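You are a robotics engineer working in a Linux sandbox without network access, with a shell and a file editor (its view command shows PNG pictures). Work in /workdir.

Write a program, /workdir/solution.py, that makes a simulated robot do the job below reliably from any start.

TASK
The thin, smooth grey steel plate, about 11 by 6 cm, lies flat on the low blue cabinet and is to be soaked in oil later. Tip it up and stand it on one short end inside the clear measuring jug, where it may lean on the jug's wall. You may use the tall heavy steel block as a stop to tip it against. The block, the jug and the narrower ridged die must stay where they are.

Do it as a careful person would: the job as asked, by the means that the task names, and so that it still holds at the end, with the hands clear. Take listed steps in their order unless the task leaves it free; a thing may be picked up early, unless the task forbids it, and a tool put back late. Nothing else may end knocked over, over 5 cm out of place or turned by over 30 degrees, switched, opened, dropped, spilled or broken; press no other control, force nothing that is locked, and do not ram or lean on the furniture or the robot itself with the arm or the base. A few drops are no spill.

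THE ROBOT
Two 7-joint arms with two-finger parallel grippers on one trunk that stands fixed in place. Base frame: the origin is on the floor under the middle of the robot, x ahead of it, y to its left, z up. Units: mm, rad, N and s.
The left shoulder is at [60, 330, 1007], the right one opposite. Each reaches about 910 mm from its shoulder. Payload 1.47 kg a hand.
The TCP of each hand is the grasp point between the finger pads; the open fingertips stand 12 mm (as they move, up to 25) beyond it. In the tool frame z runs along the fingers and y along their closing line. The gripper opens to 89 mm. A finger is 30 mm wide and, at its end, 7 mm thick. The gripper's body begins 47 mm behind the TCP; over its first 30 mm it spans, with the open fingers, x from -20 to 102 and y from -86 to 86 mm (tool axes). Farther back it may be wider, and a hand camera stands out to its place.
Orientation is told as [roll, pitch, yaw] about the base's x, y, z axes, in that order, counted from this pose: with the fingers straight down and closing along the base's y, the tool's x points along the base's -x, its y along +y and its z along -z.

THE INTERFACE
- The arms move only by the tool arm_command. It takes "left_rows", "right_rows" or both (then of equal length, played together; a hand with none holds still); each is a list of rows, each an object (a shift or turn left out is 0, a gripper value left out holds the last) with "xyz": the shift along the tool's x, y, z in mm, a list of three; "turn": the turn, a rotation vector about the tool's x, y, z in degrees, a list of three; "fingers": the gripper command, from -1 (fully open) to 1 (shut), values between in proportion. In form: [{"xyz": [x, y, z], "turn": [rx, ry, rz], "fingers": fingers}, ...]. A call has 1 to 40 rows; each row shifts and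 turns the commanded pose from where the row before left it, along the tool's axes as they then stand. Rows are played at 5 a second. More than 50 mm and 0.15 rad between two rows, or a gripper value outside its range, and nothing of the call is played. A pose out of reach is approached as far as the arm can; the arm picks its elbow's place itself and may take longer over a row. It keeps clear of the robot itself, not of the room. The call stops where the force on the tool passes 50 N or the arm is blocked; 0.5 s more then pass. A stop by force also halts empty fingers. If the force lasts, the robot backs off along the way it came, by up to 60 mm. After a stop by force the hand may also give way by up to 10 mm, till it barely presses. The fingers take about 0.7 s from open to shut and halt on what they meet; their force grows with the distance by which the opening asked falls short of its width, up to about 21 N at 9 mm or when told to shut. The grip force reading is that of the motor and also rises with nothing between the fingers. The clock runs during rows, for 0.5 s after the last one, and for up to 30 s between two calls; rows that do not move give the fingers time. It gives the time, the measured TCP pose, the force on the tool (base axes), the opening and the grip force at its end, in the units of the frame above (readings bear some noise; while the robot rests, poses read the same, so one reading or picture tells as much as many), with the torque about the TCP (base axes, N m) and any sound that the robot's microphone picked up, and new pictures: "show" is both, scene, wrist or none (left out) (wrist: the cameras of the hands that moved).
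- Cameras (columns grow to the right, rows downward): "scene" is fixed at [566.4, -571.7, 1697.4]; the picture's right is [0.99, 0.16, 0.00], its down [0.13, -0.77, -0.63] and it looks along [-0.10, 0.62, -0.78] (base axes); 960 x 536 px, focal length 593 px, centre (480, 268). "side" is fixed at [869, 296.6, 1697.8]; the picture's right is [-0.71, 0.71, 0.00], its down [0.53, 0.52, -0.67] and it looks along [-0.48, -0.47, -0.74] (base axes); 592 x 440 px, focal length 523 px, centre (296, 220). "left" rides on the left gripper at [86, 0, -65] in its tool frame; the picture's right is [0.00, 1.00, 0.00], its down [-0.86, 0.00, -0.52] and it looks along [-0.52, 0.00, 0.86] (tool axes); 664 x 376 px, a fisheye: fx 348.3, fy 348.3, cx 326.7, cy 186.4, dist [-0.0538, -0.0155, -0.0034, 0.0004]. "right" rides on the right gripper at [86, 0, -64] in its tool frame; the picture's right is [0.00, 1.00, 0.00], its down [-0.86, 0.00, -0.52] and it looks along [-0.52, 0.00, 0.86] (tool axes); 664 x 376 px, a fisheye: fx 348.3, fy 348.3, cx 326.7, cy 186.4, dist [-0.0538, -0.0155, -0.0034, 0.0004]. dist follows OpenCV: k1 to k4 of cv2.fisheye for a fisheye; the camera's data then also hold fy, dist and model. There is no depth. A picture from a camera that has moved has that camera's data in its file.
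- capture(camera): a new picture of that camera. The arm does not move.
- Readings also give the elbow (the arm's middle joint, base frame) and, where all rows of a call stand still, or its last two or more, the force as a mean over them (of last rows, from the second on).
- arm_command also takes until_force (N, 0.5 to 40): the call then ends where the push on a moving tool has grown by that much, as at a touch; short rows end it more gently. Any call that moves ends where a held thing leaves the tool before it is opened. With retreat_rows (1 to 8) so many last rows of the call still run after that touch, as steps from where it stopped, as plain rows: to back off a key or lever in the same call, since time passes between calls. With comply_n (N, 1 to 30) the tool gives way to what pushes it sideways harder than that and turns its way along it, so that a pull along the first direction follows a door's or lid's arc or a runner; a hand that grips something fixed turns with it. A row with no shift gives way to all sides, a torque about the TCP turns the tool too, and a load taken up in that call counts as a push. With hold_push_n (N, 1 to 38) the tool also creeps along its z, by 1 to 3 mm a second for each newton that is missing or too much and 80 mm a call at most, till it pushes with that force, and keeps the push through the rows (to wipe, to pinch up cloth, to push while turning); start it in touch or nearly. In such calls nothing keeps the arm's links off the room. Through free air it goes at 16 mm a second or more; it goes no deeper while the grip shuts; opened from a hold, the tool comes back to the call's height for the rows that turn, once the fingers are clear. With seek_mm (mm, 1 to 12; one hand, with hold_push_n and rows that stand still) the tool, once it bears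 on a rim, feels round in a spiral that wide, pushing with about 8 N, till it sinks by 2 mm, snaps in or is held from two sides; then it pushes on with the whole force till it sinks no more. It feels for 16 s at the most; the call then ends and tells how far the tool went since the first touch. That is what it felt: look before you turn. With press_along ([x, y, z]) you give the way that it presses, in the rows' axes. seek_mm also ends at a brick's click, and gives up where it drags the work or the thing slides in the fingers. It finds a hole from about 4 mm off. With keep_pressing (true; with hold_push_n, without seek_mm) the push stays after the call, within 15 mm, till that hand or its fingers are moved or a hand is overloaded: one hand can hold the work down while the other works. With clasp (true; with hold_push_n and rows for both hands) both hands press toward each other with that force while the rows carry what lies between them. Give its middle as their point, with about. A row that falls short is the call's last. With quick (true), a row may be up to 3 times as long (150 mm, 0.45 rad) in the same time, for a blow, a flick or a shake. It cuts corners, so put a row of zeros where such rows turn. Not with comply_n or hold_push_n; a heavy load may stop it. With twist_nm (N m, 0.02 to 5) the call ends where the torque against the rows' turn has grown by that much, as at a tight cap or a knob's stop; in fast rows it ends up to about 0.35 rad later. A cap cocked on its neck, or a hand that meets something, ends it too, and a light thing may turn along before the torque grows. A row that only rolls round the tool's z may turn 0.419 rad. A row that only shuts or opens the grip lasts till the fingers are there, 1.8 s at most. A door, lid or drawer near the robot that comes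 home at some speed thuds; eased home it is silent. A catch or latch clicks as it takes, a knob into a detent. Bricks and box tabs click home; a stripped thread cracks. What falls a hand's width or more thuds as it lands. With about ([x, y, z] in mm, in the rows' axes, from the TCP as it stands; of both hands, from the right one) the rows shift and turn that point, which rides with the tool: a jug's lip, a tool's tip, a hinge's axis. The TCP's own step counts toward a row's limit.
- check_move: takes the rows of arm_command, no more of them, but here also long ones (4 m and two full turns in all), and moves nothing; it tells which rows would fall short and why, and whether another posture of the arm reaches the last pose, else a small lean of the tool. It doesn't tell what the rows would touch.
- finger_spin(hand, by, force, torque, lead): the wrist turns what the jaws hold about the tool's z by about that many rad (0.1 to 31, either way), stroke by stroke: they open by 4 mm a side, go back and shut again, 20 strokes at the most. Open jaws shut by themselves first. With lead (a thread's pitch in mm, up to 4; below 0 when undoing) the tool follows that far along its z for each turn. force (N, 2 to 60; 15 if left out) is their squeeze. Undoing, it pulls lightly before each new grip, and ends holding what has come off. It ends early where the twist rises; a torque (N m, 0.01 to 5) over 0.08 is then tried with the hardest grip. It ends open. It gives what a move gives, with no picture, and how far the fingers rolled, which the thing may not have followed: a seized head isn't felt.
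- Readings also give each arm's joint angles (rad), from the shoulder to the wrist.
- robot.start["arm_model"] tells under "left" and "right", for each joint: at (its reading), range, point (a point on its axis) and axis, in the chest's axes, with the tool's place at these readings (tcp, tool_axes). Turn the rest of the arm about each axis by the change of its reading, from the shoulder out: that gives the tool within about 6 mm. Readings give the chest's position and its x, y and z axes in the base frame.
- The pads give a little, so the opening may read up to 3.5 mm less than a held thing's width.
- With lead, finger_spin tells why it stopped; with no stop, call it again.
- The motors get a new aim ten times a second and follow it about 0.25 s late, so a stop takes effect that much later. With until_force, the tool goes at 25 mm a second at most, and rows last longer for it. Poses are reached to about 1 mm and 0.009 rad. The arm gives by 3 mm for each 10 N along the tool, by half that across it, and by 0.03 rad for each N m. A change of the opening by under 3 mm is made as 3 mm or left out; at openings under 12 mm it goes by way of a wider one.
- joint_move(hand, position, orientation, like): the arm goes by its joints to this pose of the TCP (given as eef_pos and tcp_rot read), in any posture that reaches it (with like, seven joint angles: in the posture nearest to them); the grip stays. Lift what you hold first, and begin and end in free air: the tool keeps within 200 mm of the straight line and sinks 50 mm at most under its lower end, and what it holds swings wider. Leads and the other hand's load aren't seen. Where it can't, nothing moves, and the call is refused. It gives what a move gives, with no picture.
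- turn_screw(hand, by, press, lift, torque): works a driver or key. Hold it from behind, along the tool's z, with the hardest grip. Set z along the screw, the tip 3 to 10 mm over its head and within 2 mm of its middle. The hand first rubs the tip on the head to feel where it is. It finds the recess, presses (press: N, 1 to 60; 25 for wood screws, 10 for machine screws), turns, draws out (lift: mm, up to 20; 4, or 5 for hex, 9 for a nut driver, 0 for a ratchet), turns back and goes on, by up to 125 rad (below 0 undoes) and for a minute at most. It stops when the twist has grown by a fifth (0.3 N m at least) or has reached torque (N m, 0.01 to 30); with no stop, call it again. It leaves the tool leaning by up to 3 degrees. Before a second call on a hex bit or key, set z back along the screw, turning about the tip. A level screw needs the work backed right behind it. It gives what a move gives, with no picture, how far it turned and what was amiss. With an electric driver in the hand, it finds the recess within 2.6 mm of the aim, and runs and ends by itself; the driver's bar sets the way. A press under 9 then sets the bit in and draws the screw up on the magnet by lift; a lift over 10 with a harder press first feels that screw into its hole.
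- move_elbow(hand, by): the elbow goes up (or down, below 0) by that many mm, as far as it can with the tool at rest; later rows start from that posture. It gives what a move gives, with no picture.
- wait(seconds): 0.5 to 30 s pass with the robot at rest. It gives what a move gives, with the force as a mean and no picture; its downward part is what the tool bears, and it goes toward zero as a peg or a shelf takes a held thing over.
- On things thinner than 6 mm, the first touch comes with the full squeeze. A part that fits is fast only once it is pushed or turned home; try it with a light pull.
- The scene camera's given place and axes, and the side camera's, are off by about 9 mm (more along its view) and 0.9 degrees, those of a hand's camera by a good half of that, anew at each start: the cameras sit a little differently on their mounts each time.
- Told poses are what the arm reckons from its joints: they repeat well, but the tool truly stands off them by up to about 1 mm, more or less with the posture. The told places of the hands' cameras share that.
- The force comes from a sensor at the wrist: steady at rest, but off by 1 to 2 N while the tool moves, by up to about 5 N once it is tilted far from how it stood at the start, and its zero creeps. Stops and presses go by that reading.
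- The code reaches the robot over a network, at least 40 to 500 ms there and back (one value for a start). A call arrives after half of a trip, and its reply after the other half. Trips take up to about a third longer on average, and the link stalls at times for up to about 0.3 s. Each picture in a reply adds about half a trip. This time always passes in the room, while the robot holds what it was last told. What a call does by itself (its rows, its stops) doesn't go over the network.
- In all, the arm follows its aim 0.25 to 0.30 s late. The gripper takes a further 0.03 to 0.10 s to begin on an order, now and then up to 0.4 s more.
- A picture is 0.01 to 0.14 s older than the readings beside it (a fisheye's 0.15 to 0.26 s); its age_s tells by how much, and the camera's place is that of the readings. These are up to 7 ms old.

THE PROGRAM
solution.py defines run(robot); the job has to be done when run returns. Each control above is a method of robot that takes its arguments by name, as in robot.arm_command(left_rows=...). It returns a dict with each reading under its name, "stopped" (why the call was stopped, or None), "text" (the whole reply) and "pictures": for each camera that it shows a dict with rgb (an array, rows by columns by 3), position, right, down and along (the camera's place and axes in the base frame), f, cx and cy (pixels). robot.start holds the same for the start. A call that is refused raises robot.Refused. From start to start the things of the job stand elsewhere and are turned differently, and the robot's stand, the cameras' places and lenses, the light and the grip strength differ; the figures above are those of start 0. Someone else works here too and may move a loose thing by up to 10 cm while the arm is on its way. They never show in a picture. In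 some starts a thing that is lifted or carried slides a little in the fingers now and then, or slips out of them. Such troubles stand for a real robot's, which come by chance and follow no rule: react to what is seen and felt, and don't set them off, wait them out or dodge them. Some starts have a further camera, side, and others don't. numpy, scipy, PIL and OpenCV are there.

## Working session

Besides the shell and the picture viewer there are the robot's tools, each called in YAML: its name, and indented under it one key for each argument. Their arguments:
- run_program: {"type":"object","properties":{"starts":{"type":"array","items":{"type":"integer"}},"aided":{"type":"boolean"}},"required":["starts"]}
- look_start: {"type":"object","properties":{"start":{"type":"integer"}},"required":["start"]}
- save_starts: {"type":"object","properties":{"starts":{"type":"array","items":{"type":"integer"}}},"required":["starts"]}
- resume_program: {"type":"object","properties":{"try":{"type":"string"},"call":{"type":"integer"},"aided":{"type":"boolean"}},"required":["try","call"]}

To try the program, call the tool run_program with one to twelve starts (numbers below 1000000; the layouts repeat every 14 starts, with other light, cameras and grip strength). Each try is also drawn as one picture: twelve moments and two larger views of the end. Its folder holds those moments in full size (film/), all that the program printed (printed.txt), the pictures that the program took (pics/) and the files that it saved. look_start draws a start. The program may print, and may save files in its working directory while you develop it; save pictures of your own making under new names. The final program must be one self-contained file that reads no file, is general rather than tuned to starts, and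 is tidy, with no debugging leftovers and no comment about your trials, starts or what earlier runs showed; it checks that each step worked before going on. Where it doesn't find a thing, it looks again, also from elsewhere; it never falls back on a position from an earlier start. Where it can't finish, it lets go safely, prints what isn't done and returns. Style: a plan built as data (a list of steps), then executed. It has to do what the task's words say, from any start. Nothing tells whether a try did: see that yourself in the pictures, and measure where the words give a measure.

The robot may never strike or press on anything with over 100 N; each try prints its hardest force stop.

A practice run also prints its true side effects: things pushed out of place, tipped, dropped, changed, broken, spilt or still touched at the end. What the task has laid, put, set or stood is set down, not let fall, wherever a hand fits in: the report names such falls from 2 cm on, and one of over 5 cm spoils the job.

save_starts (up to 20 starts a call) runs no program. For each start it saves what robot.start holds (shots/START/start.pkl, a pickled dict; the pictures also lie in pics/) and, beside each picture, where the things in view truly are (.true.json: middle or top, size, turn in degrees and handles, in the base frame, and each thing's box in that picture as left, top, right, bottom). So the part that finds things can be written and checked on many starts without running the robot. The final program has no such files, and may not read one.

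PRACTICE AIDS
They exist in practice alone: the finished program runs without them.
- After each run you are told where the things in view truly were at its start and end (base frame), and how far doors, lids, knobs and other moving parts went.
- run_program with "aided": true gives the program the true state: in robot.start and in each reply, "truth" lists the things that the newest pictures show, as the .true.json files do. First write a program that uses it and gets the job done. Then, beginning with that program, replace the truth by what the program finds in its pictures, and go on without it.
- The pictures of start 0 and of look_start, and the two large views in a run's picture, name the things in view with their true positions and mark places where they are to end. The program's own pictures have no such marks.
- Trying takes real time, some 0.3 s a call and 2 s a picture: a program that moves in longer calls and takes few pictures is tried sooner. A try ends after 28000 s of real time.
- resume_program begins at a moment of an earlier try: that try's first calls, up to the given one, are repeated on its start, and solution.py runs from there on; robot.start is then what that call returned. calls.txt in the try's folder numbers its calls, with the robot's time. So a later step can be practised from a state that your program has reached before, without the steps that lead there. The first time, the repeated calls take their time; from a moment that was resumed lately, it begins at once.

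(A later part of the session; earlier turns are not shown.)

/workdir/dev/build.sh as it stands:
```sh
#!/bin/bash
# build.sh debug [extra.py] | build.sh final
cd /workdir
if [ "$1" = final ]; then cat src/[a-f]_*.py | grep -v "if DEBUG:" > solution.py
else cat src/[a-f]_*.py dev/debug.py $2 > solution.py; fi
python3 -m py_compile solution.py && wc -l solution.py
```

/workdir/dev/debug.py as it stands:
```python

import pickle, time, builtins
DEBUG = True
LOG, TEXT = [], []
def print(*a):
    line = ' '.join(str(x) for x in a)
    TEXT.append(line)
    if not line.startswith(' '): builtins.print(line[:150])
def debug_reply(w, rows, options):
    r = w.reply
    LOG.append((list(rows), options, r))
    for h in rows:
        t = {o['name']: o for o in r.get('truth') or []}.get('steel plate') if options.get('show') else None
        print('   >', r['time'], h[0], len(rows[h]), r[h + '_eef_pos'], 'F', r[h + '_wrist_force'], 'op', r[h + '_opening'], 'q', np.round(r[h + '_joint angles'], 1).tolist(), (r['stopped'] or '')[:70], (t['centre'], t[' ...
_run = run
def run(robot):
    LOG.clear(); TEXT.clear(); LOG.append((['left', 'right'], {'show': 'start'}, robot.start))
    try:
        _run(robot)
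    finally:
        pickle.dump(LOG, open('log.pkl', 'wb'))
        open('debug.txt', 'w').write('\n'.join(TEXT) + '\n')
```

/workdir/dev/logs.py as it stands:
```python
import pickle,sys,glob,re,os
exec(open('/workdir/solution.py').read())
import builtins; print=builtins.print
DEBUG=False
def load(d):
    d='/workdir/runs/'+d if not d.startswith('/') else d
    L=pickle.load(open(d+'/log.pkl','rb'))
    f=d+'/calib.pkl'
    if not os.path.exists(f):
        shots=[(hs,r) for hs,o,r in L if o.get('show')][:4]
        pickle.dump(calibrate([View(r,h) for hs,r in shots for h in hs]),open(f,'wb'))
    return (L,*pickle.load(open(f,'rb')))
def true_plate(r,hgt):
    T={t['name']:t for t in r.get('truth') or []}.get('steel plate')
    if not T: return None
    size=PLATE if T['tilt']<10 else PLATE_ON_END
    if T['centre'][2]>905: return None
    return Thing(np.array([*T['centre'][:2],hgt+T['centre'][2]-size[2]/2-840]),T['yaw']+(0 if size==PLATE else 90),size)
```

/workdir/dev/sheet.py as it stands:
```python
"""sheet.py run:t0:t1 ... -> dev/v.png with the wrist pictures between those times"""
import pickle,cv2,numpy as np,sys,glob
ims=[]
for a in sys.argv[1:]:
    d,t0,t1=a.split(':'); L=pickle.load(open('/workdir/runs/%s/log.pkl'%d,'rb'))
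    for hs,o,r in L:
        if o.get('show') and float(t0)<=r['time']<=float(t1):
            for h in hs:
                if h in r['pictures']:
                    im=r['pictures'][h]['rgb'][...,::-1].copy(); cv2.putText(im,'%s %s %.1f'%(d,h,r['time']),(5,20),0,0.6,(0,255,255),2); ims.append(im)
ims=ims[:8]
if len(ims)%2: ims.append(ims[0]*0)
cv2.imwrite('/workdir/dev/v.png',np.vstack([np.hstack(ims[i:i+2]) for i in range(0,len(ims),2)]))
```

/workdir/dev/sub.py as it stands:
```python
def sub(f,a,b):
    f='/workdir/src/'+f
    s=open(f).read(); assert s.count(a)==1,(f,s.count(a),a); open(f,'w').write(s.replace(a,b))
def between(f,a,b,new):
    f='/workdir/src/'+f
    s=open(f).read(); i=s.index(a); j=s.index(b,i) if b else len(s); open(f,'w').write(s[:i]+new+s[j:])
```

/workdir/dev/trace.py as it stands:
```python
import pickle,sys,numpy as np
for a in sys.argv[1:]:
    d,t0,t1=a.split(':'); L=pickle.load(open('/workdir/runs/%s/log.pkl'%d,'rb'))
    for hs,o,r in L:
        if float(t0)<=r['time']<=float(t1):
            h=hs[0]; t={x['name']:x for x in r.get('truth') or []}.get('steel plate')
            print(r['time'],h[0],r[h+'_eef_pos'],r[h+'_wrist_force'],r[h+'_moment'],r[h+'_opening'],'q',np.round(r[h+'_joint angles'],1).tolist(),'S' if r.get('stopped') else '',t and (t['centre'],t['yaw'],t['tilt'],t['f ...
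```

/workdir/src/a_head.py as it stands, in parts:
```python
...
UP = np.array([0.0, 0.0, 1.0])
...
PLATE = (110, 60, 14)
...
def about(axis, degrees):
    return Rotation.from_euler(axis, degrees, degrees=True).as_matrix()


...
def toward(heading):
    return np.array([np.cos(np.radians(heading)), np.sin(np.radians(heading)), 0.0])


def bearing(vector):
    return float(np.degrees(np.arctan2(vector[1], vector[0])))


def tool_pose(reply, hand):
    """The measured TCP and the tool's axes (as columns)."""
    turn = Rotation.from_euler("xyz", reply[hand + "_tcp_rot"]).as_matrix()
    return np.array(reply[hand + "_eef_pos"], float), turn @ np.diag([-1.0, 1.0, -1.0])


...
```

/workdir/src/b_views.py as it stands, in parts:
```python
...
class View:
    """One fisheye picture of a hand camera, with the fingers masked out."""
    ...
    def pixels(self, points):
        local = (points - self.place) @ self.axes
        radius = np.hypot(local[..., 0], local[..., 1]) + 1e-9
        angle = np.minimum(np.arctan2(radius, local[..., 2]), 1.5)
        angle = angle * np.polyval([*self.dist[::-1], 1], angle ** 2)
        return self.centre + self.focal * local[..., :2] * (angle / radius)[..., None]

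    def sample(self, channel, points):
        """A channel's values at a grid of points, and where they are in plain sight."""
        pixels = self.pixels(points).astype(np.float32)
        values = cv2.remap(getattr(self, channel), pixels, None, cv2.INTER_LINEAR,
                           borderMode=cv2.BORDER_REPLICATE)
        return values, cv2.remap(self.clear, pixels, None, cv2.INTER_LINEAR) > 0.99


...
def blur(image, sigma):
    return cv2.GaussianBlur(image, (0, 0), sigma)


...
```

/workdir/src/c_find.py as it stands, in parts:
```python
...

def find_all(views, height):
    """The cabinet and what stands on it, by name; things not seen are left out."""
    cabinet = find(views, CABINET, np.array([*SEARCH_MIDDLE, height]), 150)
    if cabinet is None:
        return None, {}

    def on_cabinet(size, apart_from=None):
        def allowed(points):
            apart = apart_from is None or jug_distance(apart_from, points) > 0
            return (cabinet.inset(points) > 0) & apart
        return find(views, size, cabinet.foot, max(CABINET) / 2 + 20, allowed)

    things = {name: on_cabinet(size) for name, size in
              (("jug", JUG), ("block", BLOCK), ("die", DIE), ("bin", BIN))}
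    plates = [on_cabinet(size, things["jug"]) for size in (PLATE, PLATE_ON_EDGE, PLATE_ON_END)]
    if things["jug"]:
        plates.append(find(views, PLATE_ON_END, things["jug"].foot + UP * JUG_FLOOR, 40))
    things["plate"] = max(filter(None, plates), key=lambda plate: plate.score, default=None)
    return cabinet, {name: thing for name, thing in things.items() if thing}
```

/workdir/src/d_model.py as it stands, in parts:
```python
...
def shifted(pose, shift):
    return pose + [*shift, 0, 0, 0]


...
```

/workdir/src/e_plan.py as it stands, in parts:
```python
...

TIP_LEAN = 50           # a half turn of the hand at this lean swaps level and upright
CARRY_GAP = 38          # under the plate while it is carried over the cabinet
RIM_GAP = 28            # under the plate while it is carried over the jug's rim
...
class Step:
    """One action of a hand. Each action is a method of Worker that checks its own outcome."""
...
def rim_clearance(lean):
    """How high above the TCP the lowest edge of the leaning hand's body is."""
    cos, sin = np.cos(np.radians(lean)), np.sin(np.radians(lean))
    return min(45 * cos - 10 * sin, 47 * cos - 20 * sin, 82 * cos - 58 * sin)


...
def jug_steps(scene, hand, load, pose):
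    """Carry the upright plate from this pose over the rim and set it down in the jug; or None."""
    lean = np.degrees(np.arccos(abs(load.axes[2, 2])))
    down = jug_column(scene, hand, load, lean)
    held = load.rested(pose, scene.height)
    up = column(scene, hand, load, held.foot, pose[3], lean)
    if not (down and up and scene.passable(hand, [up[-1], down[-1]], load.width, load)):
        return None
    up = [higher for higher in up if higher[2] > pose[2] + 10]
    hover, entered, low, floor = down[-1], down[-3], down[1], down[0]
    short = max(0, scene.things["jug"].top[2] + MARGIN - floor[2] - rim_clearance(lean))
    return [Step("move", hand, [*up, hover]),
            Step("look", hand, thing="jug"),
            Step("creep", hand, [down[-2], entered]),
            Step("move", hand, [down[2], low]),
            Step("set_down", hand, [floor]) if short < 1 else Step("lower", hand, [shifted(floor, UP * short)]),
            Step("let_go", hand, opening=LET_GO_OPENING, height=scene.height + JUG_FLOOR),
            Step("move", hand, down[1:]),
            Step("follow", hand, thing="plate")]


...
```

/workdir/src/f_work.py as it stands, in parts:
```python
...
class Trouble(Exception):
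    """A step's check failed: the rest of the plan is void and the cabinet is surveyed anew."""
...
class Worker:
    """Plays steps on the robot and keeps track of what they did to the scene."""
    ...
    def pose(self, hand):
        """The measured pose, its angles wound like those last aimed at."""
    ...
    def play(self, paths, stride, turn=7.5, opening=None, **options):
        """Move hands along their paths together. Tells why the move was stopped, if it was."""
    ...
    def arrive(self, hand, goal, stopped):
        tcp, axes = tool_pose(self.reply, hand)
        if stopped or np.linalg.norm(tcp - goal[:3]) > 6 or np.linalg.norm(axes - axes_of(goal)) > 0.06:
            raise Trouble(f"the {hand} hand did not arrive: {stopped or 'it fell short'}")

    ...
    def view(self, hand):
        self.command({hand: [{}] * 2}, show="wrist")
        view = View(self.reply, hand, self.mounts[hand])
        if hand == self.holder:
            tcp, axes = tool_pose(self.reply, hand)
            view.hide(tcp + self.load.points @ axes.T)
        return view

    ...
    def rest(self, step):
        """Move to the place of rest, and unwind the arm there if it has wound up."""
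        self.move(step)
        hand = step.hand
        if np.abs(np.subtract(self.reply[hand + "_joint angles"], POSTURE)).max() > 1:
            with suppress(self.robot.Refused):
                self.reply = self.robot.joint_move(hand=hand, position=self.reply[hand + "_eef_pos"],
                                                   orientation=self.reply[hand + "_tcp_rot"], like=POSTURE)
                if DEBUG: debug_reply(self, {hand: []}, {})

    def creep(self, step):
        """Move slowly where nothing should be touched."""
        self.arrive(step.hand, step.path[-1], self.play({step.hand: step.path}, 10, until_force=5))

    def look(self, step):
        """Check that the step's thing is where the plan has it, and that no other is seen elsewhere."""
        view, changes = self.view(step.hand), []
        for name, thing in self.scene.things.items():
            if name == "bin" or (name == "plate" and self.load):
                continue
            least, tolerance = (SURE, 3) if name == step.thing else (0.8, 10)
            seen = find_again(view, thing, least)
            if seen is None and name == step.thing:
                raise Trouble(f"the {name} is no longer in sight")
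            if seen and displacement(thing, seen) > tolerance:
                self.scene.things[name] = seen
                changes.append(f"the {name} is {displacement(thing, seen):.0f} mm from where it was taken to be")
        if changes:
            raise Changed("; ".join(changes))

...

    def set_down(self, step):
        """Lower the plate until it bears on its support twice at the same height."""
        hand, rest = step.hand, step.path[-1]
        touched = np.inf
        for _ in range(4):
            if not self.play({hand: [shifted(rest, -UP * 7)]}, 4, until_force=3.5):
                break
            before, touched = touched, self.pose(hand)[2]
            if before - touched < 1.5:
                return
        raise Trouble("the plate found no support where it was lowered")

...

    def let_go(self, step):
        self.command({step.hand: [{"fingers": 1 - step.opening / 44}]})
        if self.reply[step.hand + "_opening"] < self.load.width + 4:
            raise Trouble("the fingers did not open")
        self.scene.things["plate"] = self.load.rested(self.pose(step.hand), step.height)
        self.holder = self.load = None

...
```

```bash
cd /workdir && python3 - <<'E'
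exec(open('/workdir/dev/sub.py').read())
between('f_work.py','    def creep(self, step):','    def look','''    def feel(self, hand, path, stride, force):
        """Move slowly along a path; tells whether something stands in the way.

        A plate that slides in the fingers jerks them too, so a touch has to be felt twice.
        """
        touched = np.full(3, np.inf)
        for _ in range(6):
            if not self.play({hand: path}, stride, until_force=force):
                return False
            before, touched = touched, self.pose(hand)[:3]
            if np.linalg.norm(touched - before) < 2:
                break
        return True

    def creep(self, step):
        """Move slowly where nothing should be touched."""
        touch = self.feel(step.hand, step.path, 10, 5)
        self.arrive(step.hand, step.path[-1], touch and "it touched something")

''')
between('f_work.py','    def set_down(self, step):','    def let_go','''    def set_down(self, step):
        """Lower the plate until its support bears it."""
        if not self.feel(step.hand, [shifted(step.path[-1], -UP * 7)], 4, 3.5):
            raise Trouble("the plate found no support where it was lowered")

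    def lower(self, step):
        """Lower the plate as far as the hand fits in; a touch may end that sooner."""
        self.feel(step.hand, step.path, 4, 3.5)

''')
sub('f_work.py','POSTURE)).max() > 1:','POSTURE)).max() > 0.4:')
sub('e_plan.py','''Step("creep", hand, [down[-2], entered]),''','''Step("creep", hand, [entered]),''')
between('e_plan.py','REST = ','\nTIP_LEAN','''REST = {"left": np.array([660, 400, 1170, -10, 20, 0.0]), "right": np.array([660, -400, 1170, 10, 20, 0.0])}
POSTURE = [0.3, 0.2, -0.4, 1.5, 0, 1, 0]        # joint angles at rest: the elbow up, far from all limits
''')
sub('e_plan.py','min(45 * cos - 10 * sin, 47','min(40 * cos - 10 * sin, 47')
sub('e_plan.py','50, 27','50, 22')
E
cat > dev/x_peek.py <<'E'
_let_go = Worker.let_go
def let_go(self, step):
    self.view(step.hand)
    _let_go(self, step)
Worker.let_go = let_go
_set_down = Worker.set_down
def set_down(self, step):
    self.view(step.hand)
    _set_down(self, step)
Worker.set_down = set_down
E
cat > dev/slides.py <<'E'
import sys,glob,pickle,numpy as np
from scipy.spatial.transform import Rotation
for d in sorted(sum([glob.glob('/workdir/runs/'+p+'*') for p in sys.argv[1:]],[])):
    L=pickle.load(open(d+'/log.pkl','rb')); out=[]; prev=None
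    for hs,o,r in L:
        h=hs[0]; t={x['name']:x for x in r.get('truth') or []}.get('steel plate')
        if r[h+'_grip_force']<8: prev=None; continue
        if not t: continue
        A=Rotation.from_euler('xyz',r[h+'_tcp_rot']).as_matrix()@np.diag([-1,1,-1]); p=(np.array(t['centre'])-r[h+'_eef_pos'])@A
        if prev is not None and np.linalg.norm(p-prev)>2.5: out.append('t%.0f op%.0f d%s tilt%d'%(r['time'],r[h+'_opening'],(p-prev).round().astype(int).tolist(),t['tilt']))
        prev=p
    if out: print(d[14:],'grip',max(max(r['left_grip_force'],r['right_grip_force']) for _,_,r in L),out)
E
python3 dev/slides.py 009 010; dev/build.sh debug dev/x_peek.py
```

```text
009_start12 grip 28.8 ['t38 op60 d[-8, -1, 8] tilt1', 't43 op59 d[-2, 0, -2] tilt1', 't69 op60 d[1, -4, -1] tilt90', 't98 op14 d[-4, 0, 8] tilt90']
009_start3 grip 28.3 ['t73 op60 d[-2, 0, 7] tilt89', 't75 op60 d[4, 0, 5] tilt85']
009_start5 grip 21.6 ['t66 op60 d[-2, -2, 0] tilt90', 't93 op14 d[-3, 0, 4] tilt89', 't100 op14 d[-2, 0, 6] tilt90']
010_start10 grip 28.2 ['t50 op60 d[3, 0, 3] tilt87', 't87 op14 d[-1, 0, 4] tilt90']
010_start11 grip 27.5 ['t71 op60 d[-3, 1, 3] tilt89', 't110 op14 d[-1, 0, 3] tilt90']
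010_start24 grip 28.2 ['t45 op60 d[-3, -1, 5] tilt90', 't78 op14 d[-4, 0, 15] tilt90']
010_start25 grip 26.5 ['t151 op14 d[-2, 0, 5] tilt90', 't153 op14 d[-5, 0, 6] tilt90', 't158 op14 d[-6, 1, 12] tilt90', 't214 op14 d[-2, 0, 4] tilt90']
010_start28 grip 28.5 ['t75 op60 d[3, 0, 4] tilt88']
010_start7 grip 28.5 ['t43 op60 d[-1, 0, 12] tilt85', 't46 op60 d[4, 0, 2] tilt79', 't107 op60 d[-4, 0, 4] tilt89', 't136 op14 d[-2, 1, 5] tilt90']
1160 solution.py
```

run_program:
  starts: [7,25,24,5,31,32,33,34]
  aided: true

```text
start 7: the program ran to its end; ended at 103 s after 48 calls; force stops 0; side effects: none; picture: runs/011_start7/film.png
truly, at the start (base frame, mm): steel plate middle [786.0, -143.0, 847.0], turned 46.0 degrees; oil jug middle [746.0, 51.0, 912.0], turned -150.0 degrees; steel block middle [520.0, 220.0, 900.0], turned 0.0 degrees
truly, at the end (base frame, mm): steel plate middle [756.0, 58.0, 899.0], turned 6.0 degrees; oil jug middle [746.0, 51.0, 912.0], turned -150.0 degrees; steel block middle [520.0, 220.0, 900.0], turned 0.0 degrees; rolling die middle [550.0, -162.0, 851.0], turned -3.0 degrees
truly, parts that move: roller cabinet dies drawer slides from 0 (shut) to 360 (open) mm: 0 at the start, 0 to 0 on the way, 0 at the end; roller cabinet keys drawer slides from 0 (shut) to 360 (open) mm: 0 at the start, 0 to 0 on the way, 0 at the end
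The plate stands in the jug.

start 25: the program ran to its end; ended at 129 s after 66 calls; force stops 0; side effects: none; picture: runs/011_start25/film.png
truly, at the start (base frame, mm): steel plate middle [680.0, -107.0, 847.0], turned -57.0 degrees; oil jug middle [815.0, 223.0, 912.0], turned 78.0 degrees; steel block middle [520.0, 170.0, 900.0], turned 0.0 degrees; rolling die middle [550.0, -172.0, 851.0], turned -3.0 degrees
truly, at the end (base frame, mm): steel plate middle [812.0, 209.0, 899.0], turned -89.0 degrees; oil jug middle [815.0, 223.0, 912.0], turned 78.0 degrees; steel block middle [520.0, 170.0, 900.0], turned 0.0 degrees; rolling die middle [550.0, -172.0, 851.0], turned -3.0 degrees
Planning anew: the plate is 3 mm from where it was taken to be.
The plate stands in the jug.

start 24: the program ran to its end; ended at 100 s after 47 calls; force stops 0; side effects: none; picture: runs/011_start24/film.png
truly, at the start (base frame, mm): steel plate middle [704.0, -100.0, 847.0], turned 81.0 degrees; oil jug middle [681.0, 156.0, 912.0], turned 8.0 degrees; steel block middle [520.0, 270.0, 900.0], turned 0.0 degrees
truly, at the end (base frame, mm): steel plate middle [668.0, 153.0, 899.0], turned 153.0 degrees; oil jug middle [681.0, 156.0, 912.0], turned 8.0 degrees; steel block middle [520.0, 270.0, 900.0], turned 0.0 degrees; rolling die middle [550.0, -127.0, 851.0], turned -3.0 degrees
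truly, parts that move: roller cabinet dies drawer slides from 0 (shut) to 360 (open) mm: 0 at the start, 0 to 0 on the way, 0 at the end; roller cabinet keys drawer slides from 0 (shut) to 360 (open) mm: 0 at the start, 0 to 0 on the way, 0 at the end
The plate stands in the jug.

start 5: the program ran to its end; ended at 125 s after 63 calls; force stops 0; side effects: none; picture: runs/011_start5/film.png
truly, at the start (base frame, mm): steel plate middle [709.0, -130.0, 847.0], turned 170.0 degrees; oil jug middle [487.0, 0.0, 912.0], turned 179.0 degrees; steel block middle [520.0, 170.0, 900.0], turned 0.0 degrees
truly, at the end (base frame, mm): steel plate middle [501.0, 0.0, 899.0], turned -174.0 degrees; oil jug middle [487.0, 0.0, 912.0], turned 179.0 degrees; steel block middle [520.0, 170.0, 900.0], turned 0.0 degrees; rolling die middle [550.0, -175.0, 851.0], turned -3.0 degrees
Planning anew: the plate is 4 mm from where it was taken to be.
The plate stands in the jug.

start 31: the program ran to its end; ended at 119 s after 64 calls; force stops 0; side effects: none; picture: runs/011_start31/film.png
truly, at the start (base frame, mm): steel plate middle [785.0, -155.0, 847.0], turned -20.0 degrees; oil jug middle [563.0, 43.0, 912.0], turned 169.0 degrees; steel block middle [520.0, 220.0, 900.0], turned 0.0 degrees
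truly, at the end (base frame, mm): steel plate middle [577.0, 39.0, 899.0], turned 28.0 degrees; oil jug middle [563.0, 43.0, 912.0], turned 169.0 degrees; steel block middle [520.0, 220.0, 900.0], turned 0.0 degrees; rolling die middle [550.0, -173.0, 851.0], turned -3.0 degrees
truly, parts that move: roller cabinet dies drawer slides from 0 (shut) to 360 (open) mm: 0 at the start, 0 to 0 on the way, 0 at the end; roller cabinet keys drawer slides from 0 (shut) to 360 (open) mm: 0 at the start, 0 to 0 on the way, 0 at the end
Planning anew: the plate is 5 mm from where it was taken to be.
The plate stands in the jug.

start 32: the program ran to its end; ended at 10 s after 8 calls; force stops 0; side effects: none; picture: runs/011_start32/film.png
truly, at the start (base frame, mm): steel plate middle [739.0, -94.0, 847.0], turned 176.0 degrees; oil jug middle [765.0, 171.0, 912.0], turned -152.0 degrees; steel block middle [570.0, 220.0, 900.0], turned 0.0 degrees
truly, at the end (base frame, mm): steel plate middle [739.0, -94.0, 847.0], turned 176.0 degrees; oil jug middle [765.0, 171.0, 912.0], turned -152.0 degrees; steel block middle [570.0, 220.0, 900.0], turned 0.0 degrees
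Looking again: the left hand did not arrive: it fell short.
Looking again: the left hand did not arrive: it fell short.
Looking again: the left hand did not arrive: it fell short.
Looking again: the left hand did not arrive: it fell short.
Looking again: the left hand did not arrive: it fell short.
Looking again: the left hand did not arrive: it fell short.
Looking again: the left hand did not arrive: it fell short.
Looking again: the left hand did not arrive: it fell short.
Not done: the plate does not stand in the jug.

start 33: the program ran to its end; ended at 119 s after 60 calls; force stops 0; side effects: none; picture: runs/011_start33/film.png
truly, at the start (base frame, mm): steel plate middle [709.0, -130.0, 847.0], turned 170.0 degrees; oil jug middle [487.0, 0.0, 912.0], turned 179.0 degrees; steel block middle [520.0, 170.0, 900.0], turned 0.0 degrees; rolling die middle [550.0, -175.0, 851.0], turned -3.0 degrees
truly, at the end (base frame, mm): steel plate middle [503.0, 0.0, 899.0], turned 152.0 degrees; oil jug middle [487.0, 0.0, 912.0], turned 179.0 degrees; steel block middle [520.0, 170.0, 900.0], turned 0.0 degrees; rolling die middle [550.0, -175.0, 851.0], turned -3.0 degrees
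The plate stands in the jug.

start 34: the program ran to its end; ended at 162 s after 72 calls; force stops 0; side effects: none; picture: runs/011_start34/film.png
truly, at the start (base frame, mm): steel plate middle [769.0, -151.0, 847.0], turned 125.0 degrees; oil jug middle [683.0, 75.0, 912.0], turned -113.0 degrees; steel block middle [520.0, 170.0, 900.0], turned 0.0 degrees; rolling die middle [478.0, -135.0, 851.0], turned -3.0 degrees
truly, at the end (base frame, mm): steel plate middle [690.0, 87.0, 899.0], turned -84.0 degrees; oil jug middle [683.0, 75.0, 912.0], turned -113.0 degrees; steel block middle [520.0, 170.0, 900.0], turned 0.0 degrees
truly, parts that move: roller cabinet dies drawer slides from 0 (shut) to 360 (open) mm: 0 at the start, 0 to 0 on the way, 0 at the end
The plate stands in the jug.
```

```bash
cd /workdir && head -4 runs/011_start32/debug.txt | cut -c1-200; python3 - <<'E'
import pickle,glob,numpy as np
L=pickle.load(open('/workdir/runs/011_start32/log.pkl','rb'))
print([l for l in L[1][2]['text'].split('\n') if 'reach' in l])
seen=set()
for d in sorted(glob.glob('/workdir/runs/0[01][019]_start*')):
    n=int(d.split('start')[1])
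    if n in seen or n<9: continue
    seen.add(n)
    r=pickle.load(open(d+'/log.pkl','rb'))[0][2]
    print(n,*[(np.round(r[h+'_eef_pos']).astype(int).tolist(),np.round(r[h+'_tcp_rot'],1).tolist(),np.round(r[h+'_joint angles'],1).tolist()) for h in ('left','right')],np.round(r['chest position']))
E
python3 dev/slides.py 011; for s in 7 25 24 5; do grep -A1 "step let_go right" runs/011_start$s/debug.txt | grep ">" | cut -c1-170; done
```

```text
   > 3.1 l 17 [481.6, 227.3, 1232.0] F [0.1, 0.0, -0.1] op 88.9 q [0.5, -0.2, -0.5, 1.5, 0.4, 1.6, -2.1]   
   > 3.1 r 17 [436.9, -359.2, 1229.8] F [0.3, 0.0, 0.0] op 88.9 q [-2.5, -1.0, 0.7, 1.4, 1.3, 2.7, 3.1]   
Looking again: the left hand did not arrive: it fell short.
   > 4.7 l 10 [498.4, 234.0, 1229.9] F [0.0, -0.1, -0.2] op 88.9 q [0.5, -0.1, -0.5, 1.5, 0.4, 1.6, -2.0]   
["right hand out of reach, approached as far as the arm can: row 8 (row 8: the arm would meet the robot's body; short by 23.0 mm and 0.105 rad)"]
12 ([278, 159, 1297], [-0.0, 0.0, -0.0], [0.9, -0.4, -0.1, 1.4, -0.0, 2.1, -2.4]) ([306, -97, 1284], [0.0, -0.0, -0.0], [0.7, -0.2, 0.1, 1.3, 0.0, 2.0, -2.4]) [  -0.   -0. 1007.]
9 ([289, 138, 1292], [-0.0, 0.0, 0.0], [0.8, -0.3, -0.0, 1.4, -0.0, 2.1, -2.4]) ([368, -135, 1203], [0.0, 0.0, 0.0], [1.1, -0.3, -0.4, 1.6, -0.1, 1.8, -2.5]) [   0.   -0. 1007.]
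10 ([285, 146, 1292], [0.0, 0.0, 0.0], [0.9, -0.3, -0.1, 1.4, -0.0, 2.1, -2.4]) ([363, -146, 1210], [0.0, 0.0, -0.0], [1.1, -0.3, -0.4, 1.6, -0.1, 1.8, -2.4]) [  -0.   -0. 1007.]
11 ([342, 191, 1207], [0.0, 0.0, 0.0], [1.2, -0.5, -0.5, 1.7, -0.2, 1.9, -2.4]) ([368, -134, 1224], [-0.0, 0.0, 0.0], [1.1, -0.3, -0.4, 1.5, -0.1, 1.9, -2.5]) [   0.   -0. 1007.]
13 ([372, 122, 1176], [0.0, 0.0, 0.0], [0.8, -0.3, -0.1, 1.7, -0.0, 1.7, -2.5]) ([362, -149, 1210], [0.0, 0.0, 0.0], [1.1, -0.3, -0.4, 1.6, -0.1, 1.8, -2.4]) [   0.   -0. 1007.]
24 ([340, 194, 1261], [0.0, 0.0, -0.0], [0.8, -0.4, -0.2, 1.5, -0.1, 2.0, -2.6]) ([302, -104, 1268], [-0.0, 0.0, 0.0], [0.7, -0.3, 0.0, 1.4, 0.0, 2.0, -2.4]) [  -0.   -0. 1007.]
25 ([332, 207, 1242], [0.0, -0.0, -0.0], [1.0, -0.5, -0.3, 1.6, -0.2, 2.0, -2.5]) ([371, -124, 1244], [0.0, 0.0, 0.0], [0.8, -0.2, -0.2, 1.4, -0.0, 1.9, -2.5]) [  -0.   -0. 1007.]
26 ([363, 145, 1254], [-0.0, -0.0, -0.0], [0.8, -0.2, -0.2, 1.4, -0.0, 1.9, -2.6]) ([377, -105, 1216], [0.0, 0.0, 0.0], [0.8, -0.2, -0.1, 1.5, -0.0, 1.8, -2.5]) [   0.   -0. 1007.]
27 ([293, 130, 1300], [0.0, 0.0, 0.0], [0.7, -0.3, -0.0, 1.3, -0.0, 2.1, -2.4]) ([302, -106, 1292], [0.0, 0.0, 0.0], [0.7, -0.2, 0.1, 1.3, 0.0, 2.1, -2.4]) [   0.    0. 1007.]
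28 ([310, 83, 1283], [0.0, 0.0, 0.0], [0.7, -0.2, 0.1, 1.3, 0.0, 2.0, -2.4]) ([328, -215, 1262], [0.0, -0.0, 0.0], [1.3, -0.5, -0.5, 1.5, -0.3, 2.0, -2.4]) [   0.    0. 1007.]
29 ([357, 159, 1204], [-0.0, 0.0, -0.0], [0.9, -0.4, -0.3, 1.7, -0.1, 1.8, -2.5]) ([301, -111, 1298], [0.0, 0.0, 0.0], [0.7, -0.2, 0.0, 1.2, 0.0, 2.1, -2.4]) [  -0.    0. 1007.]
30 ([318, 227, 1271], [0.0, 0.0, 0.0], [1.3, -0.5, -0.5, 1.5, -0.3, 2.1, -2.4]) ([368, -135, 1207], [0.0, 0.0, 0.0], [1.0, -0.3, -0.4, 1.6, -0.1, 1.8, -2.5]) [   0.   -0. 1007.]
31 ([365, 141, 1209], [0.0, 0.0, -0.0], [1.1, -0.3, -0.4, 1.6, -0.1, 1.8, -2.5]) ([293, -130, 1267], [0.0, 0.0, -0.0], [0.8, -0.3, -0.0, 1.5, -0.0, 2.0, -2.4]) [   0.   -0. 1007.]
32 ([347, 181, 1245], [0.0, 0.0, 0.0], [0.8, -0.3, -0.2, 1.6, -0.1, 1.9, -2.6]) ([286, -518, 1258], [0.0, 0.0, 0.0], [-0.8, -0.4, 0.1, 1.6, 0.0, 2.0, 2.4]) [   0.    0. 1007.]
33 ([372, 121, 1199], [0.0, 0.0, 0.0], [1.0, -0.3, -0.4, 1.6, -0.1, 1.8, -2.5]) ([334, -204, 1235], [-0.0, 0.0, 0.0], [1.2, -0.5, -0.5, 1.6, -0.2, 2.0, -2.4]) [   0.   -0. 1007.]
34 ([355, 166, 1217], [0.0, -0.0, 0.0], [0.9, -0.4, -0.3, 1.7, -0.1, 1.8, -2.5]) ([342, -190, 1210], [0.0, -0.0, 0.0], [1.2, -0.5, -0.4, 1.7, -0.2, 1.9, -2.4]) [   0.    0. 1007.]
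011_start24 grip 28.7 ['t80 op14 d[-2, 0, 6] tilt90']
011_start25 grip 26.5 ['t46 op60 d[-3, 0, 7] tilt1', 't108 op14 d[-1, 1, 4] tilt89']
011_start31 grip 28.3 ['t63 op60 d[-5, 0, 4] tilt0', 't69 op60 d[1, 1, 3] tilt86', 't104 op14 d[-1, 0, 3] tilt90']
011_start33 grip 28.7 ['t72 op60 d[3, -3, 7] tilt89', 't100 op14 d[-1, 1, 3] tilt90']
011_start5 grip 21.8 ['t45 op60 d[-5, 0, 8] tilt7', 't73 op60 d[-6, -2, 4] tilt89', 't105 op14 d[-2, 0, 3] tilt90']
011_start7 grip 28.2 ['t80 op14 d[-2, 0, 3] tilt90', 't89 op14 d[-1, -1, 6] tilt90']
   > 53.0 r 2 [530.5, -39.3, 903.6] F [0.3, 0.5, -6.1] op 59.9 q [0.5, 0.1, 0.1, 2.3, 1.3, 0.1, 1.7]  ([544.0, -25.0, 895.0], -134.0, 90) 
   > 51.0 r 2 [704.0, -77.1, 874.7] F [-0.3, 0.0, -5.5] op 60.0 q [0.2, 0.6, 0.3, 1.6, -0.2, 0.6, 0.1]  ([705.0, -77.0, 847.0], 22.0, 0) 
   > 82.0 r 2 [651.5, -29.2, 902.3] F [0.8, 0.4, -5.9] op 60.0 q [0.3, 0.4, 0.2, 2.0, 0.7, 0.1, 2.2]  ([667.0, -15.0, 895.0], -138.0, 90) 
   > 54.0 r 2 [512.5, -10.1, 902.8] F [0.1, 0.3, -4.0] op 60.0 q [0.5, 0.1, 0.2, 2.3, 1.3, 0.1, 1.7]  ([526.0, 5.0, 895.0], -169.0, 89) 
   > 50.8 r 2 [722.9, -115.9, 874.8] F [0.1, -0.3, -5.5] op 59.9 q [-0.0, 0.7, 0.4, 1.5, -0.1, 0.7, -0.6]  ([724.0, -116.0, 847.0], -132.0, 0) 
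   > 79.6 r 2 [715.6, -133.2, 899.2] F [0.2, -0.2, -5.5] op 59.9 q [0.1, 0.6, 0.1, 1.6, 0.8, 0.7, 1.6]  ([729.0, -110.0, 895.0], 66.0, 89) 
   > 117.6 r 2 [498.3, -1.6, 956.2] F [-0.3, -0.2, -5.0] op 14.0 q [0.4, 0.1, 0.2, 2.0, -0.0, 0.7, 0.0]  ([501.0, 0.0, 899.0], 88.0, 90) 
```

```bash
cd /workdir && python3 dev/sheet.py 011_start7:45:53.5 011_start5:72:80 011_start31:68:76 011_start24:52:55 011_start25:80:83;  python3 dev/trace.py 011_start31:68:76 | cut -c1-220
```

```text
68.8 r [716.3, -122.9, 940.0] [0.0, 0.2, -7.3] [-0.18, 0.09, -0.02] 60.0 q [-0.1, 0.5, 0.4, 1.6, 0.6, 0.7, 1.8]  ([729.0, -97.0, 929.0], -119.0, 86, [873.0, 984.0])
69.8 r [716.4, -122.5, 939.7] [-0.2, 0.4, -7.0] [-0.23, 0.07, -0.05] 60.0 q [-0.1, 0.5, 0.4, 1.6, 0.6, 0.7, 1.8]  ([729.0, -96.0, 929.0], -119.0, 86, [873.0, 984.0])
72.6 r [716.2, -122.4, 906.2] [-0.2, 0.1, -4.9] [-0.16, -0.05, -0.02] 60.0 q [-0.1, 0.6, 0.4, 1.7, 0.6, 0.6, 1.7] S ([729.0, -96.0, 895.0], -118.0, 87, [840.0, 951.0])
73.7 r [716.8, -123.0, 906.5] [-0.6, 0.5, -4.5] [-0.12, -0.04, -0.01] 60.0 q [-0.1, 0.6, 0.4, 1.6, 0.6, 0.6, 1.7] S ([729.0, -97.0, 895.0], -119.0, 87, [840.0, 951.0])
74.6 r [716.9, -122.8, 906.6] [-0.1, 0.4, -5.7] [-0.15, -0.01, -0.01] 60.0 q [-0.1, 0.6, 0.4, 1.6, 0.6, 0.6, 1.7]  ([729.0, -97.0, 895.0], -118.0, 87, [840.0, 951.0])
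75.8 r [717.0, -122.8, 906.8] [-0.2, 0.2, -0.3] [0.0, -0.03, -0.02] 88.8 q [-0.1, 0.6, 0.4, 1.6, 0.6, 0.6, 1.7]  ([728.0, -99.0, 895.0], -116.0, 89, [840.0, 950.0])
```

View /workdir/dev/v.png

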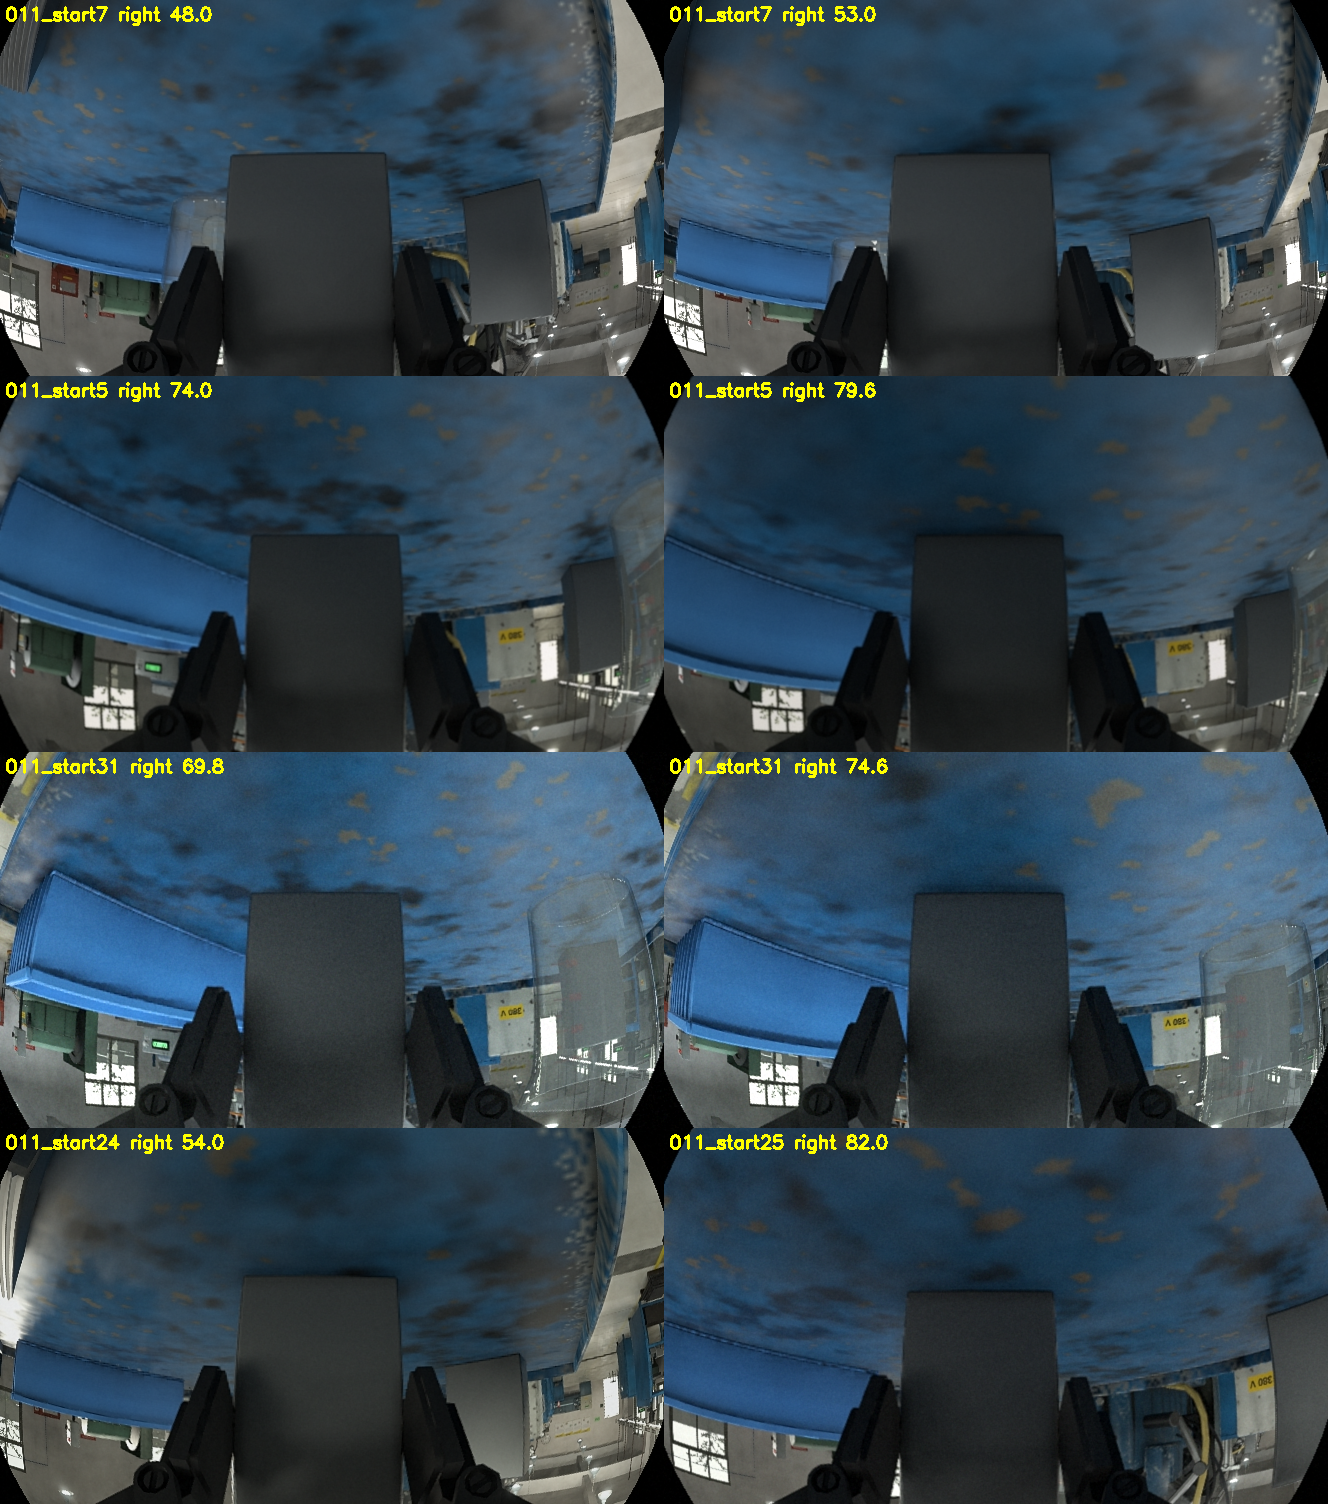

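```bash
cd /workdir && python3 - <<'E'
exec(open('/workdir/dev/sub.py').read())
sub('c_find.py','def find_all(','''def straight_edge(view, grid):
    """The columns at which the strongest straight edge crosses a grid's first and last row."""
    strength = 0
    for channel in ("red", "paint"):
        values, seen = view.sample(channel, grid)
        strength = strength + np.abs(np.gradient(blur(values, 2), axis=1))
    rows, columns = strength.shape
    lines = np.array(list(product(range(columns), repeat=2)))
    crossed = np.linspace(*lines.T, rows, axis=1).round().astype(int)
    return lines[np.sqrt(strength)[np.arange(rows), crossed].sum(1).argmax()]


def upright_tilt(view, middle, heading):
    """How far the top of the nearly upright plate leans away from a camera that faces it.

    The face looks narrower where it is farther off, which gives two points on its middle line.
    """
    ahead, offsets = toward(heading), np.arange(24, 36, 0.125)
    spine = np.linspace(middle - UP * 12, middle - UP * 50, 60) - ahead * PLATE[2] / 2
    widths = sum(offsets[straight_edge(view, spine[:, None] + offsets[:, None] * toward(heading + side))]
                 for side in (90, -90))
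    upper, lower = (spine[[0, -1]] - view.place) * (PLATE[1] / widths)[:, None]
    return np.degrees(np.arctan2((upper - lower) @ ahead, (upper - lower) @ UP))


def find_all(''')
E
dev/build.sh debug dev/x_peek.py; cat > dev/t11.py <<'E'
exec(open('/workdir/dev/logs.py').read())
for d in sorted(sum([glob.glob('/workdir/runs/'+p+'*') for p in sys.argv[1:]],[])):
    if len(pickle.load(open(d+'/log.pkl','rb')))<20: continue
    L,M,hgt=load(d)
    for hs,o,r in L:
        h=hs[0]; T={t['name']:t for t in r.get('truth') or []}.get('steel plate')
        tcp,A=tool_pose(r,h)
        if o.get('show') and r[h+'_grip_force']>8 and r[h+'_opening']>50 and A[2,0]<0:
            v=View(r,h,M[h]); hd=bearing(A[:,2]); mid=tcp+21*toward(hd)-6.3*UP
            print(d[14:],r['time'],'true',T and 90-T['tilt'],T and ((np.array(T['centre'])-mid)@about('z',hd)).round(),'est',np.round([upright_tilt(v,mid+s*toward(hd)+u*UP,hd) for s,u in ((0,0),(6,0),(-6,0),(0,8),(0,-8))],1))
E
python3 dev/t11.py 011
```

```text
1185 solution.py
011_start24 48.6 true 0 [-0. -1. -2.] est [-1.5 -0.4 -1.1  4.7 -2.3]
011_start24 54.0 true 1 [-1. -1. -1.] est [-2.3 -1.9  1.2  3.1 -1.1]
011_start25 76.6 true 0 [ 1.  0. -1.] est [1.6 2.1 2.1 0.  1.6]
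011_start25 82.0 true 0 [ 0.  0. -1.] est [0.8 1.6 0.8 1.6 0.4]
011_start31 69.8 true 4 [ 8.  1. -4.] est [2.  2.  2.  2.  1.2]
011_start31 74.6 true 3 [ 7.  1. -5.] est [3.6 4.  3.6 3.6 3.6]
011_start33 72.8 true 1 [ 2. -1. -9.] est [-1.6 -1.2 -0.4 -1.6  1.6]
011_start33 77.6 true 1 [ 2. -1. -9.] est [-3.5  0.   1.2 -1.6 -2. ]
011_start34 101.9 true 0 [-1. -0.  2.] est [-0.7 -1.  -0.7 -1.4  0.7]
011_start34 108.1 true 0 [-1. -0.  1.] est [-1.  -1.  -1.   1.   0.3]
011_start5 74.0 true 1 [ 6. -1.  3.] est [2.9 3.7 2.4 4.5 1.6]
011_start5 79.6 true 1 [ 6. -1.  2.] est [ 1.2  1.2  1.2  2.4 -0.8]
011_start7 48.0 true 0 [-2.  0. -2.] est [ 0.4  0.4 -0.4 -1.1 -0.4]
011_start7 53.0 true 0 [-1. -0. -2.] est [ 0.4  1.1  0.8 -0.4  0. ]
```

```bash
cd /workdir && cat > dev/t12.py <<'E'
exec(open('/workdir/dev/logs.py').read())
ims=[]
for d,t in (('011_start24',48.6),('011_start24',54.0),('011_start33',77.6),('011_start5',74.0),('011_start31',69.8),('011_start25',76.6)):
    L,M,hgt=load(d); hs,o,r=[x for x in L if x[2]['time']==t][0]; h=hs[0]
    tcp,A=tool_pose(r,h); v=View(r,h,M[h]); hd=bearing(A[:,2]); mid=tcp+21*toward(hd)-6.3*UP
    spine=np.linspace(mid+UP*30,mid-UP*70,400)-toward(hd)*7
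    row=[]
    for side in (90,-90):
        g=spine[:,None]+np.arange(24,36,0.125)[:,None]*toward(hd+side)
        px=v.pixels(g).astype(np.float32); im=cv2.remap(r['pictures'][h]['rgb'],px,None,cv2.INTER_LINEAR)[...,::-1]
        im=np.clip(im*2.2,0,255).astype(np.uint8); im[[168,320],:8]=(0,255,255); row.append(im if side<0 else im[:,::-1])
    ims.append(np.pad(np.hstack(row),((0,0),(0,12),(0,0)),constant_values=255))
cv2.imwrite('/workdir/dev/v.png',np.hstack(ims))
E
python3 dev/t12.py
```

```text
(no output)
```

View /workdir/dev/v.png

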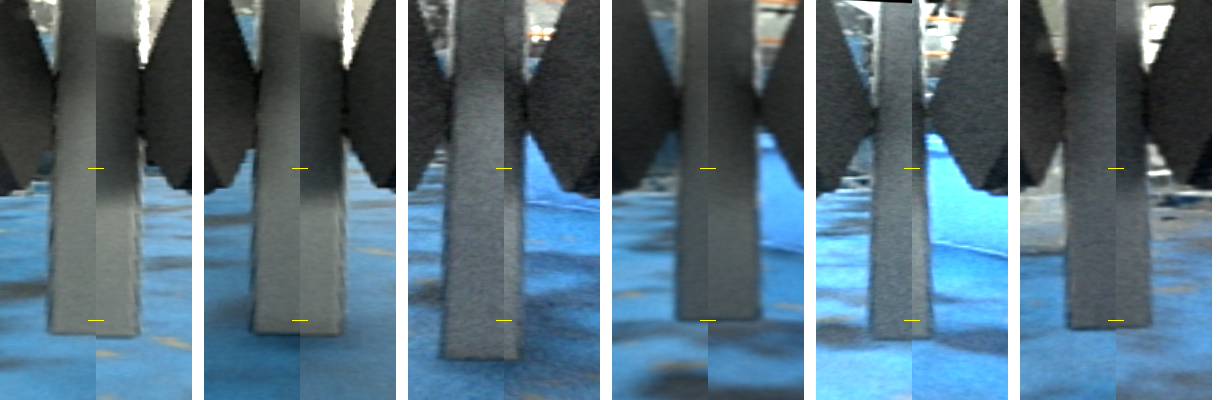

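```bash
cd /workdir && cat > dev/t13.py <<'E'
exec(open('/workdir/dev/logs.py').read())
cases=[]
for d in sorted(sum([glob.glob('/workdir/runs/'+p+'*') for p in sys.argv[1:]],[])):
    if len(pickle.load(open(d+'/log.pkl','rb')))<20: continue
    L,M,hgt=load(d)
    for hs,o,r in L:
        h=hs[0]; T={t['name']:t for t in r.get('truth') or []}.get('steel plate')
        tcp,A=tool_pose(r,h)
        if T and o.get('show') and r[h+'_grip_force']>8 and r[h+'_opening']>50 and A[2,0]<0:
            v=View(r,h,M[h]); hd=bearing(A[:,2]); mid=tcp+21*toward(hd)-6.3*UP
            v.grey=np.log(blur(r['pictures'][h]['rgb'].astype(np.float32).mean(2),0.6)+12)
            cases.append((d[14:],v,mid,hd,90-T['tilt']))
def est(view,middle,heading,top,bot,mode):
    ahead, offsets = toward(heading), np.arange(24, 36, 0.125)
    spine = np.linspace(middle + UP * top, middle + UP * bot, 60) - ahead * PLATE[2] / 2
    w=0
    for side in (90,-90):
        grid=spine[:, None] + offsets[:, None] * toward(heading + side)
        g=lambda c,s=2:np.gradient(blur(view.sample(c,grid)[0],s),axis=1)
        if mode=='abs': s=np.sqrt(np.abs(g('red'))+np.abs(g('paint')))
        if mode=='grey': s=np.sqrt(np.abs(g('grey')))
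        if mode=='valley': s=np.gradient(g('grey',3),axis=1); s=np.sign(s)*np.sqrt(np.abs(s))
        if mode=='valleyr': s=np.gradient(g('red',3),axis=1); s=np.sign(s)*np.sqrt(np.abs(s))
        if mode=='inner': s=-g('red'); s=np.sign(s)*np.sqrt(np.abs(s))
        if mode=='first':
            s=np.abs(g('red'))+np.abs(g('paint')); s=s/np.hypot(s,0.004); s=np.gradient(blur(s,2),axis=1)
        lines = np.array(list(product(range(s.shape[1]), repeat=2)))
        crossed = np.linspace(*lines.T, len(s), axis=1).round().astype(int)
        w=w+offsets[lines[s[np.arange(len(s)), crossed].sum(1).argmax()]]
    upper, lower = (spine[[0, -1]] - view.place) * (PLATE[1] / w)[:, None]
    return np.degrees(np.arctan2((upper - lower) @ ahead, (upper - lower) @ UP))
print('true'.ljust(18),np.array([c[4] for c in cases],float))
for top,bot in ((-12,-50),(22,-50)):
    for mode in ('abs','grey','valley','valleyr','inner','first'):
        E=np.array([[est(v,mid+s*toward(hd)+u*UP,hd,top,bot,mode) for s,u in ((0,0),(5,3),(-5,-3))] for _,v,mid,hd,_ in cases])
        print((str(top)+' '+mode).ljust(18),E[:,0].round(1),'spread %.1f'%np.ptp(E,axis=1).max())
E
python3 - <<'E'
import numpy as np,sys
np.set_printoptions(linewidth=220,suppress=True); sys.argv=['','011']
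exec(open('/workdir/dev/t13.py').read())
E
```

```text
true               [0. 1. 0. 0. 4. 3. 1. 1. 0. 0. 1. 1. 0. 0.]
-12 abs            [-1.5 -2.3  1.6  0.8  2.   3.6 -1.6 -3.5 -0.7 -1.   2.9  1.2  0.4  0.4] spread 3.9
-12 grey           [2.3 2.3 2.1 0.8 5.6 3.6 0.8 2.4 3.2 7.7 3.7 3.7 0.8 1.1] spread 4.5
-12 valley         [1.2 2.3 1.7 0.4 5.7 4.9 1.6 1.6 2.8 3.1 3.8 4.2 1.5 1.2] spread 1.7
-12 valleyr        [  1.5   2.3   3.4 -10.    6.1   4.5   2.    4.1   2.8   3.5   4.2   5.    1.5   1.9] spread 12.3
-12 inner          [ 1.9  4.4 -1.8  2.3  7.1  6.3  2.1  2.9  3.9  3.9  6.   5.1  2.8  4.2] spread 11.5
-12 first          [ 1.2  1.2  7.3 -0.9  2.1 -0.4  4.3  3.9 -2.2  2.2  2.6  1.7 -1.2 -3.5] spread 7.2
22 abs             [ 1.2  1.8  2.6  3.5  3.4  2.9  0.6  0.4 -1.4  0.   3.9  3.9  1.   2. ] spread 3.6
22 grey            [ 3.1  4.3  3.1  2.8  6.2  3.1  4.9  4.4 -1.3  1.8  4.6  4.8  1.4  2. ] spread 3.2
22 valley          [ 1.8  2.7 -6.5 -7.1  5.6  5.2  3.2  3.  -6.5  1.3  3.1  3.7  1.   1.2] spread 6.7
22 valleyr         [ 2.9  3.3 -6.5 -8.   6.3  5.2  3.2  3.6 -6.1  1.3  3.7  4.8  1.   1.2] spread 3.7
22 inner           [2.6 2.2 4.9 1.7 5.9 5.1 4.6 4.1 2.8 3.8 3.5 4.7 3.7 0.6] spread 21.8
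22 first           [ 0.   0.5  6.1  0.2  0.5  0.7  2.5  2.5 -0.2  0.   1.6  0.7 -0.9  0.2] spread 7.4
```

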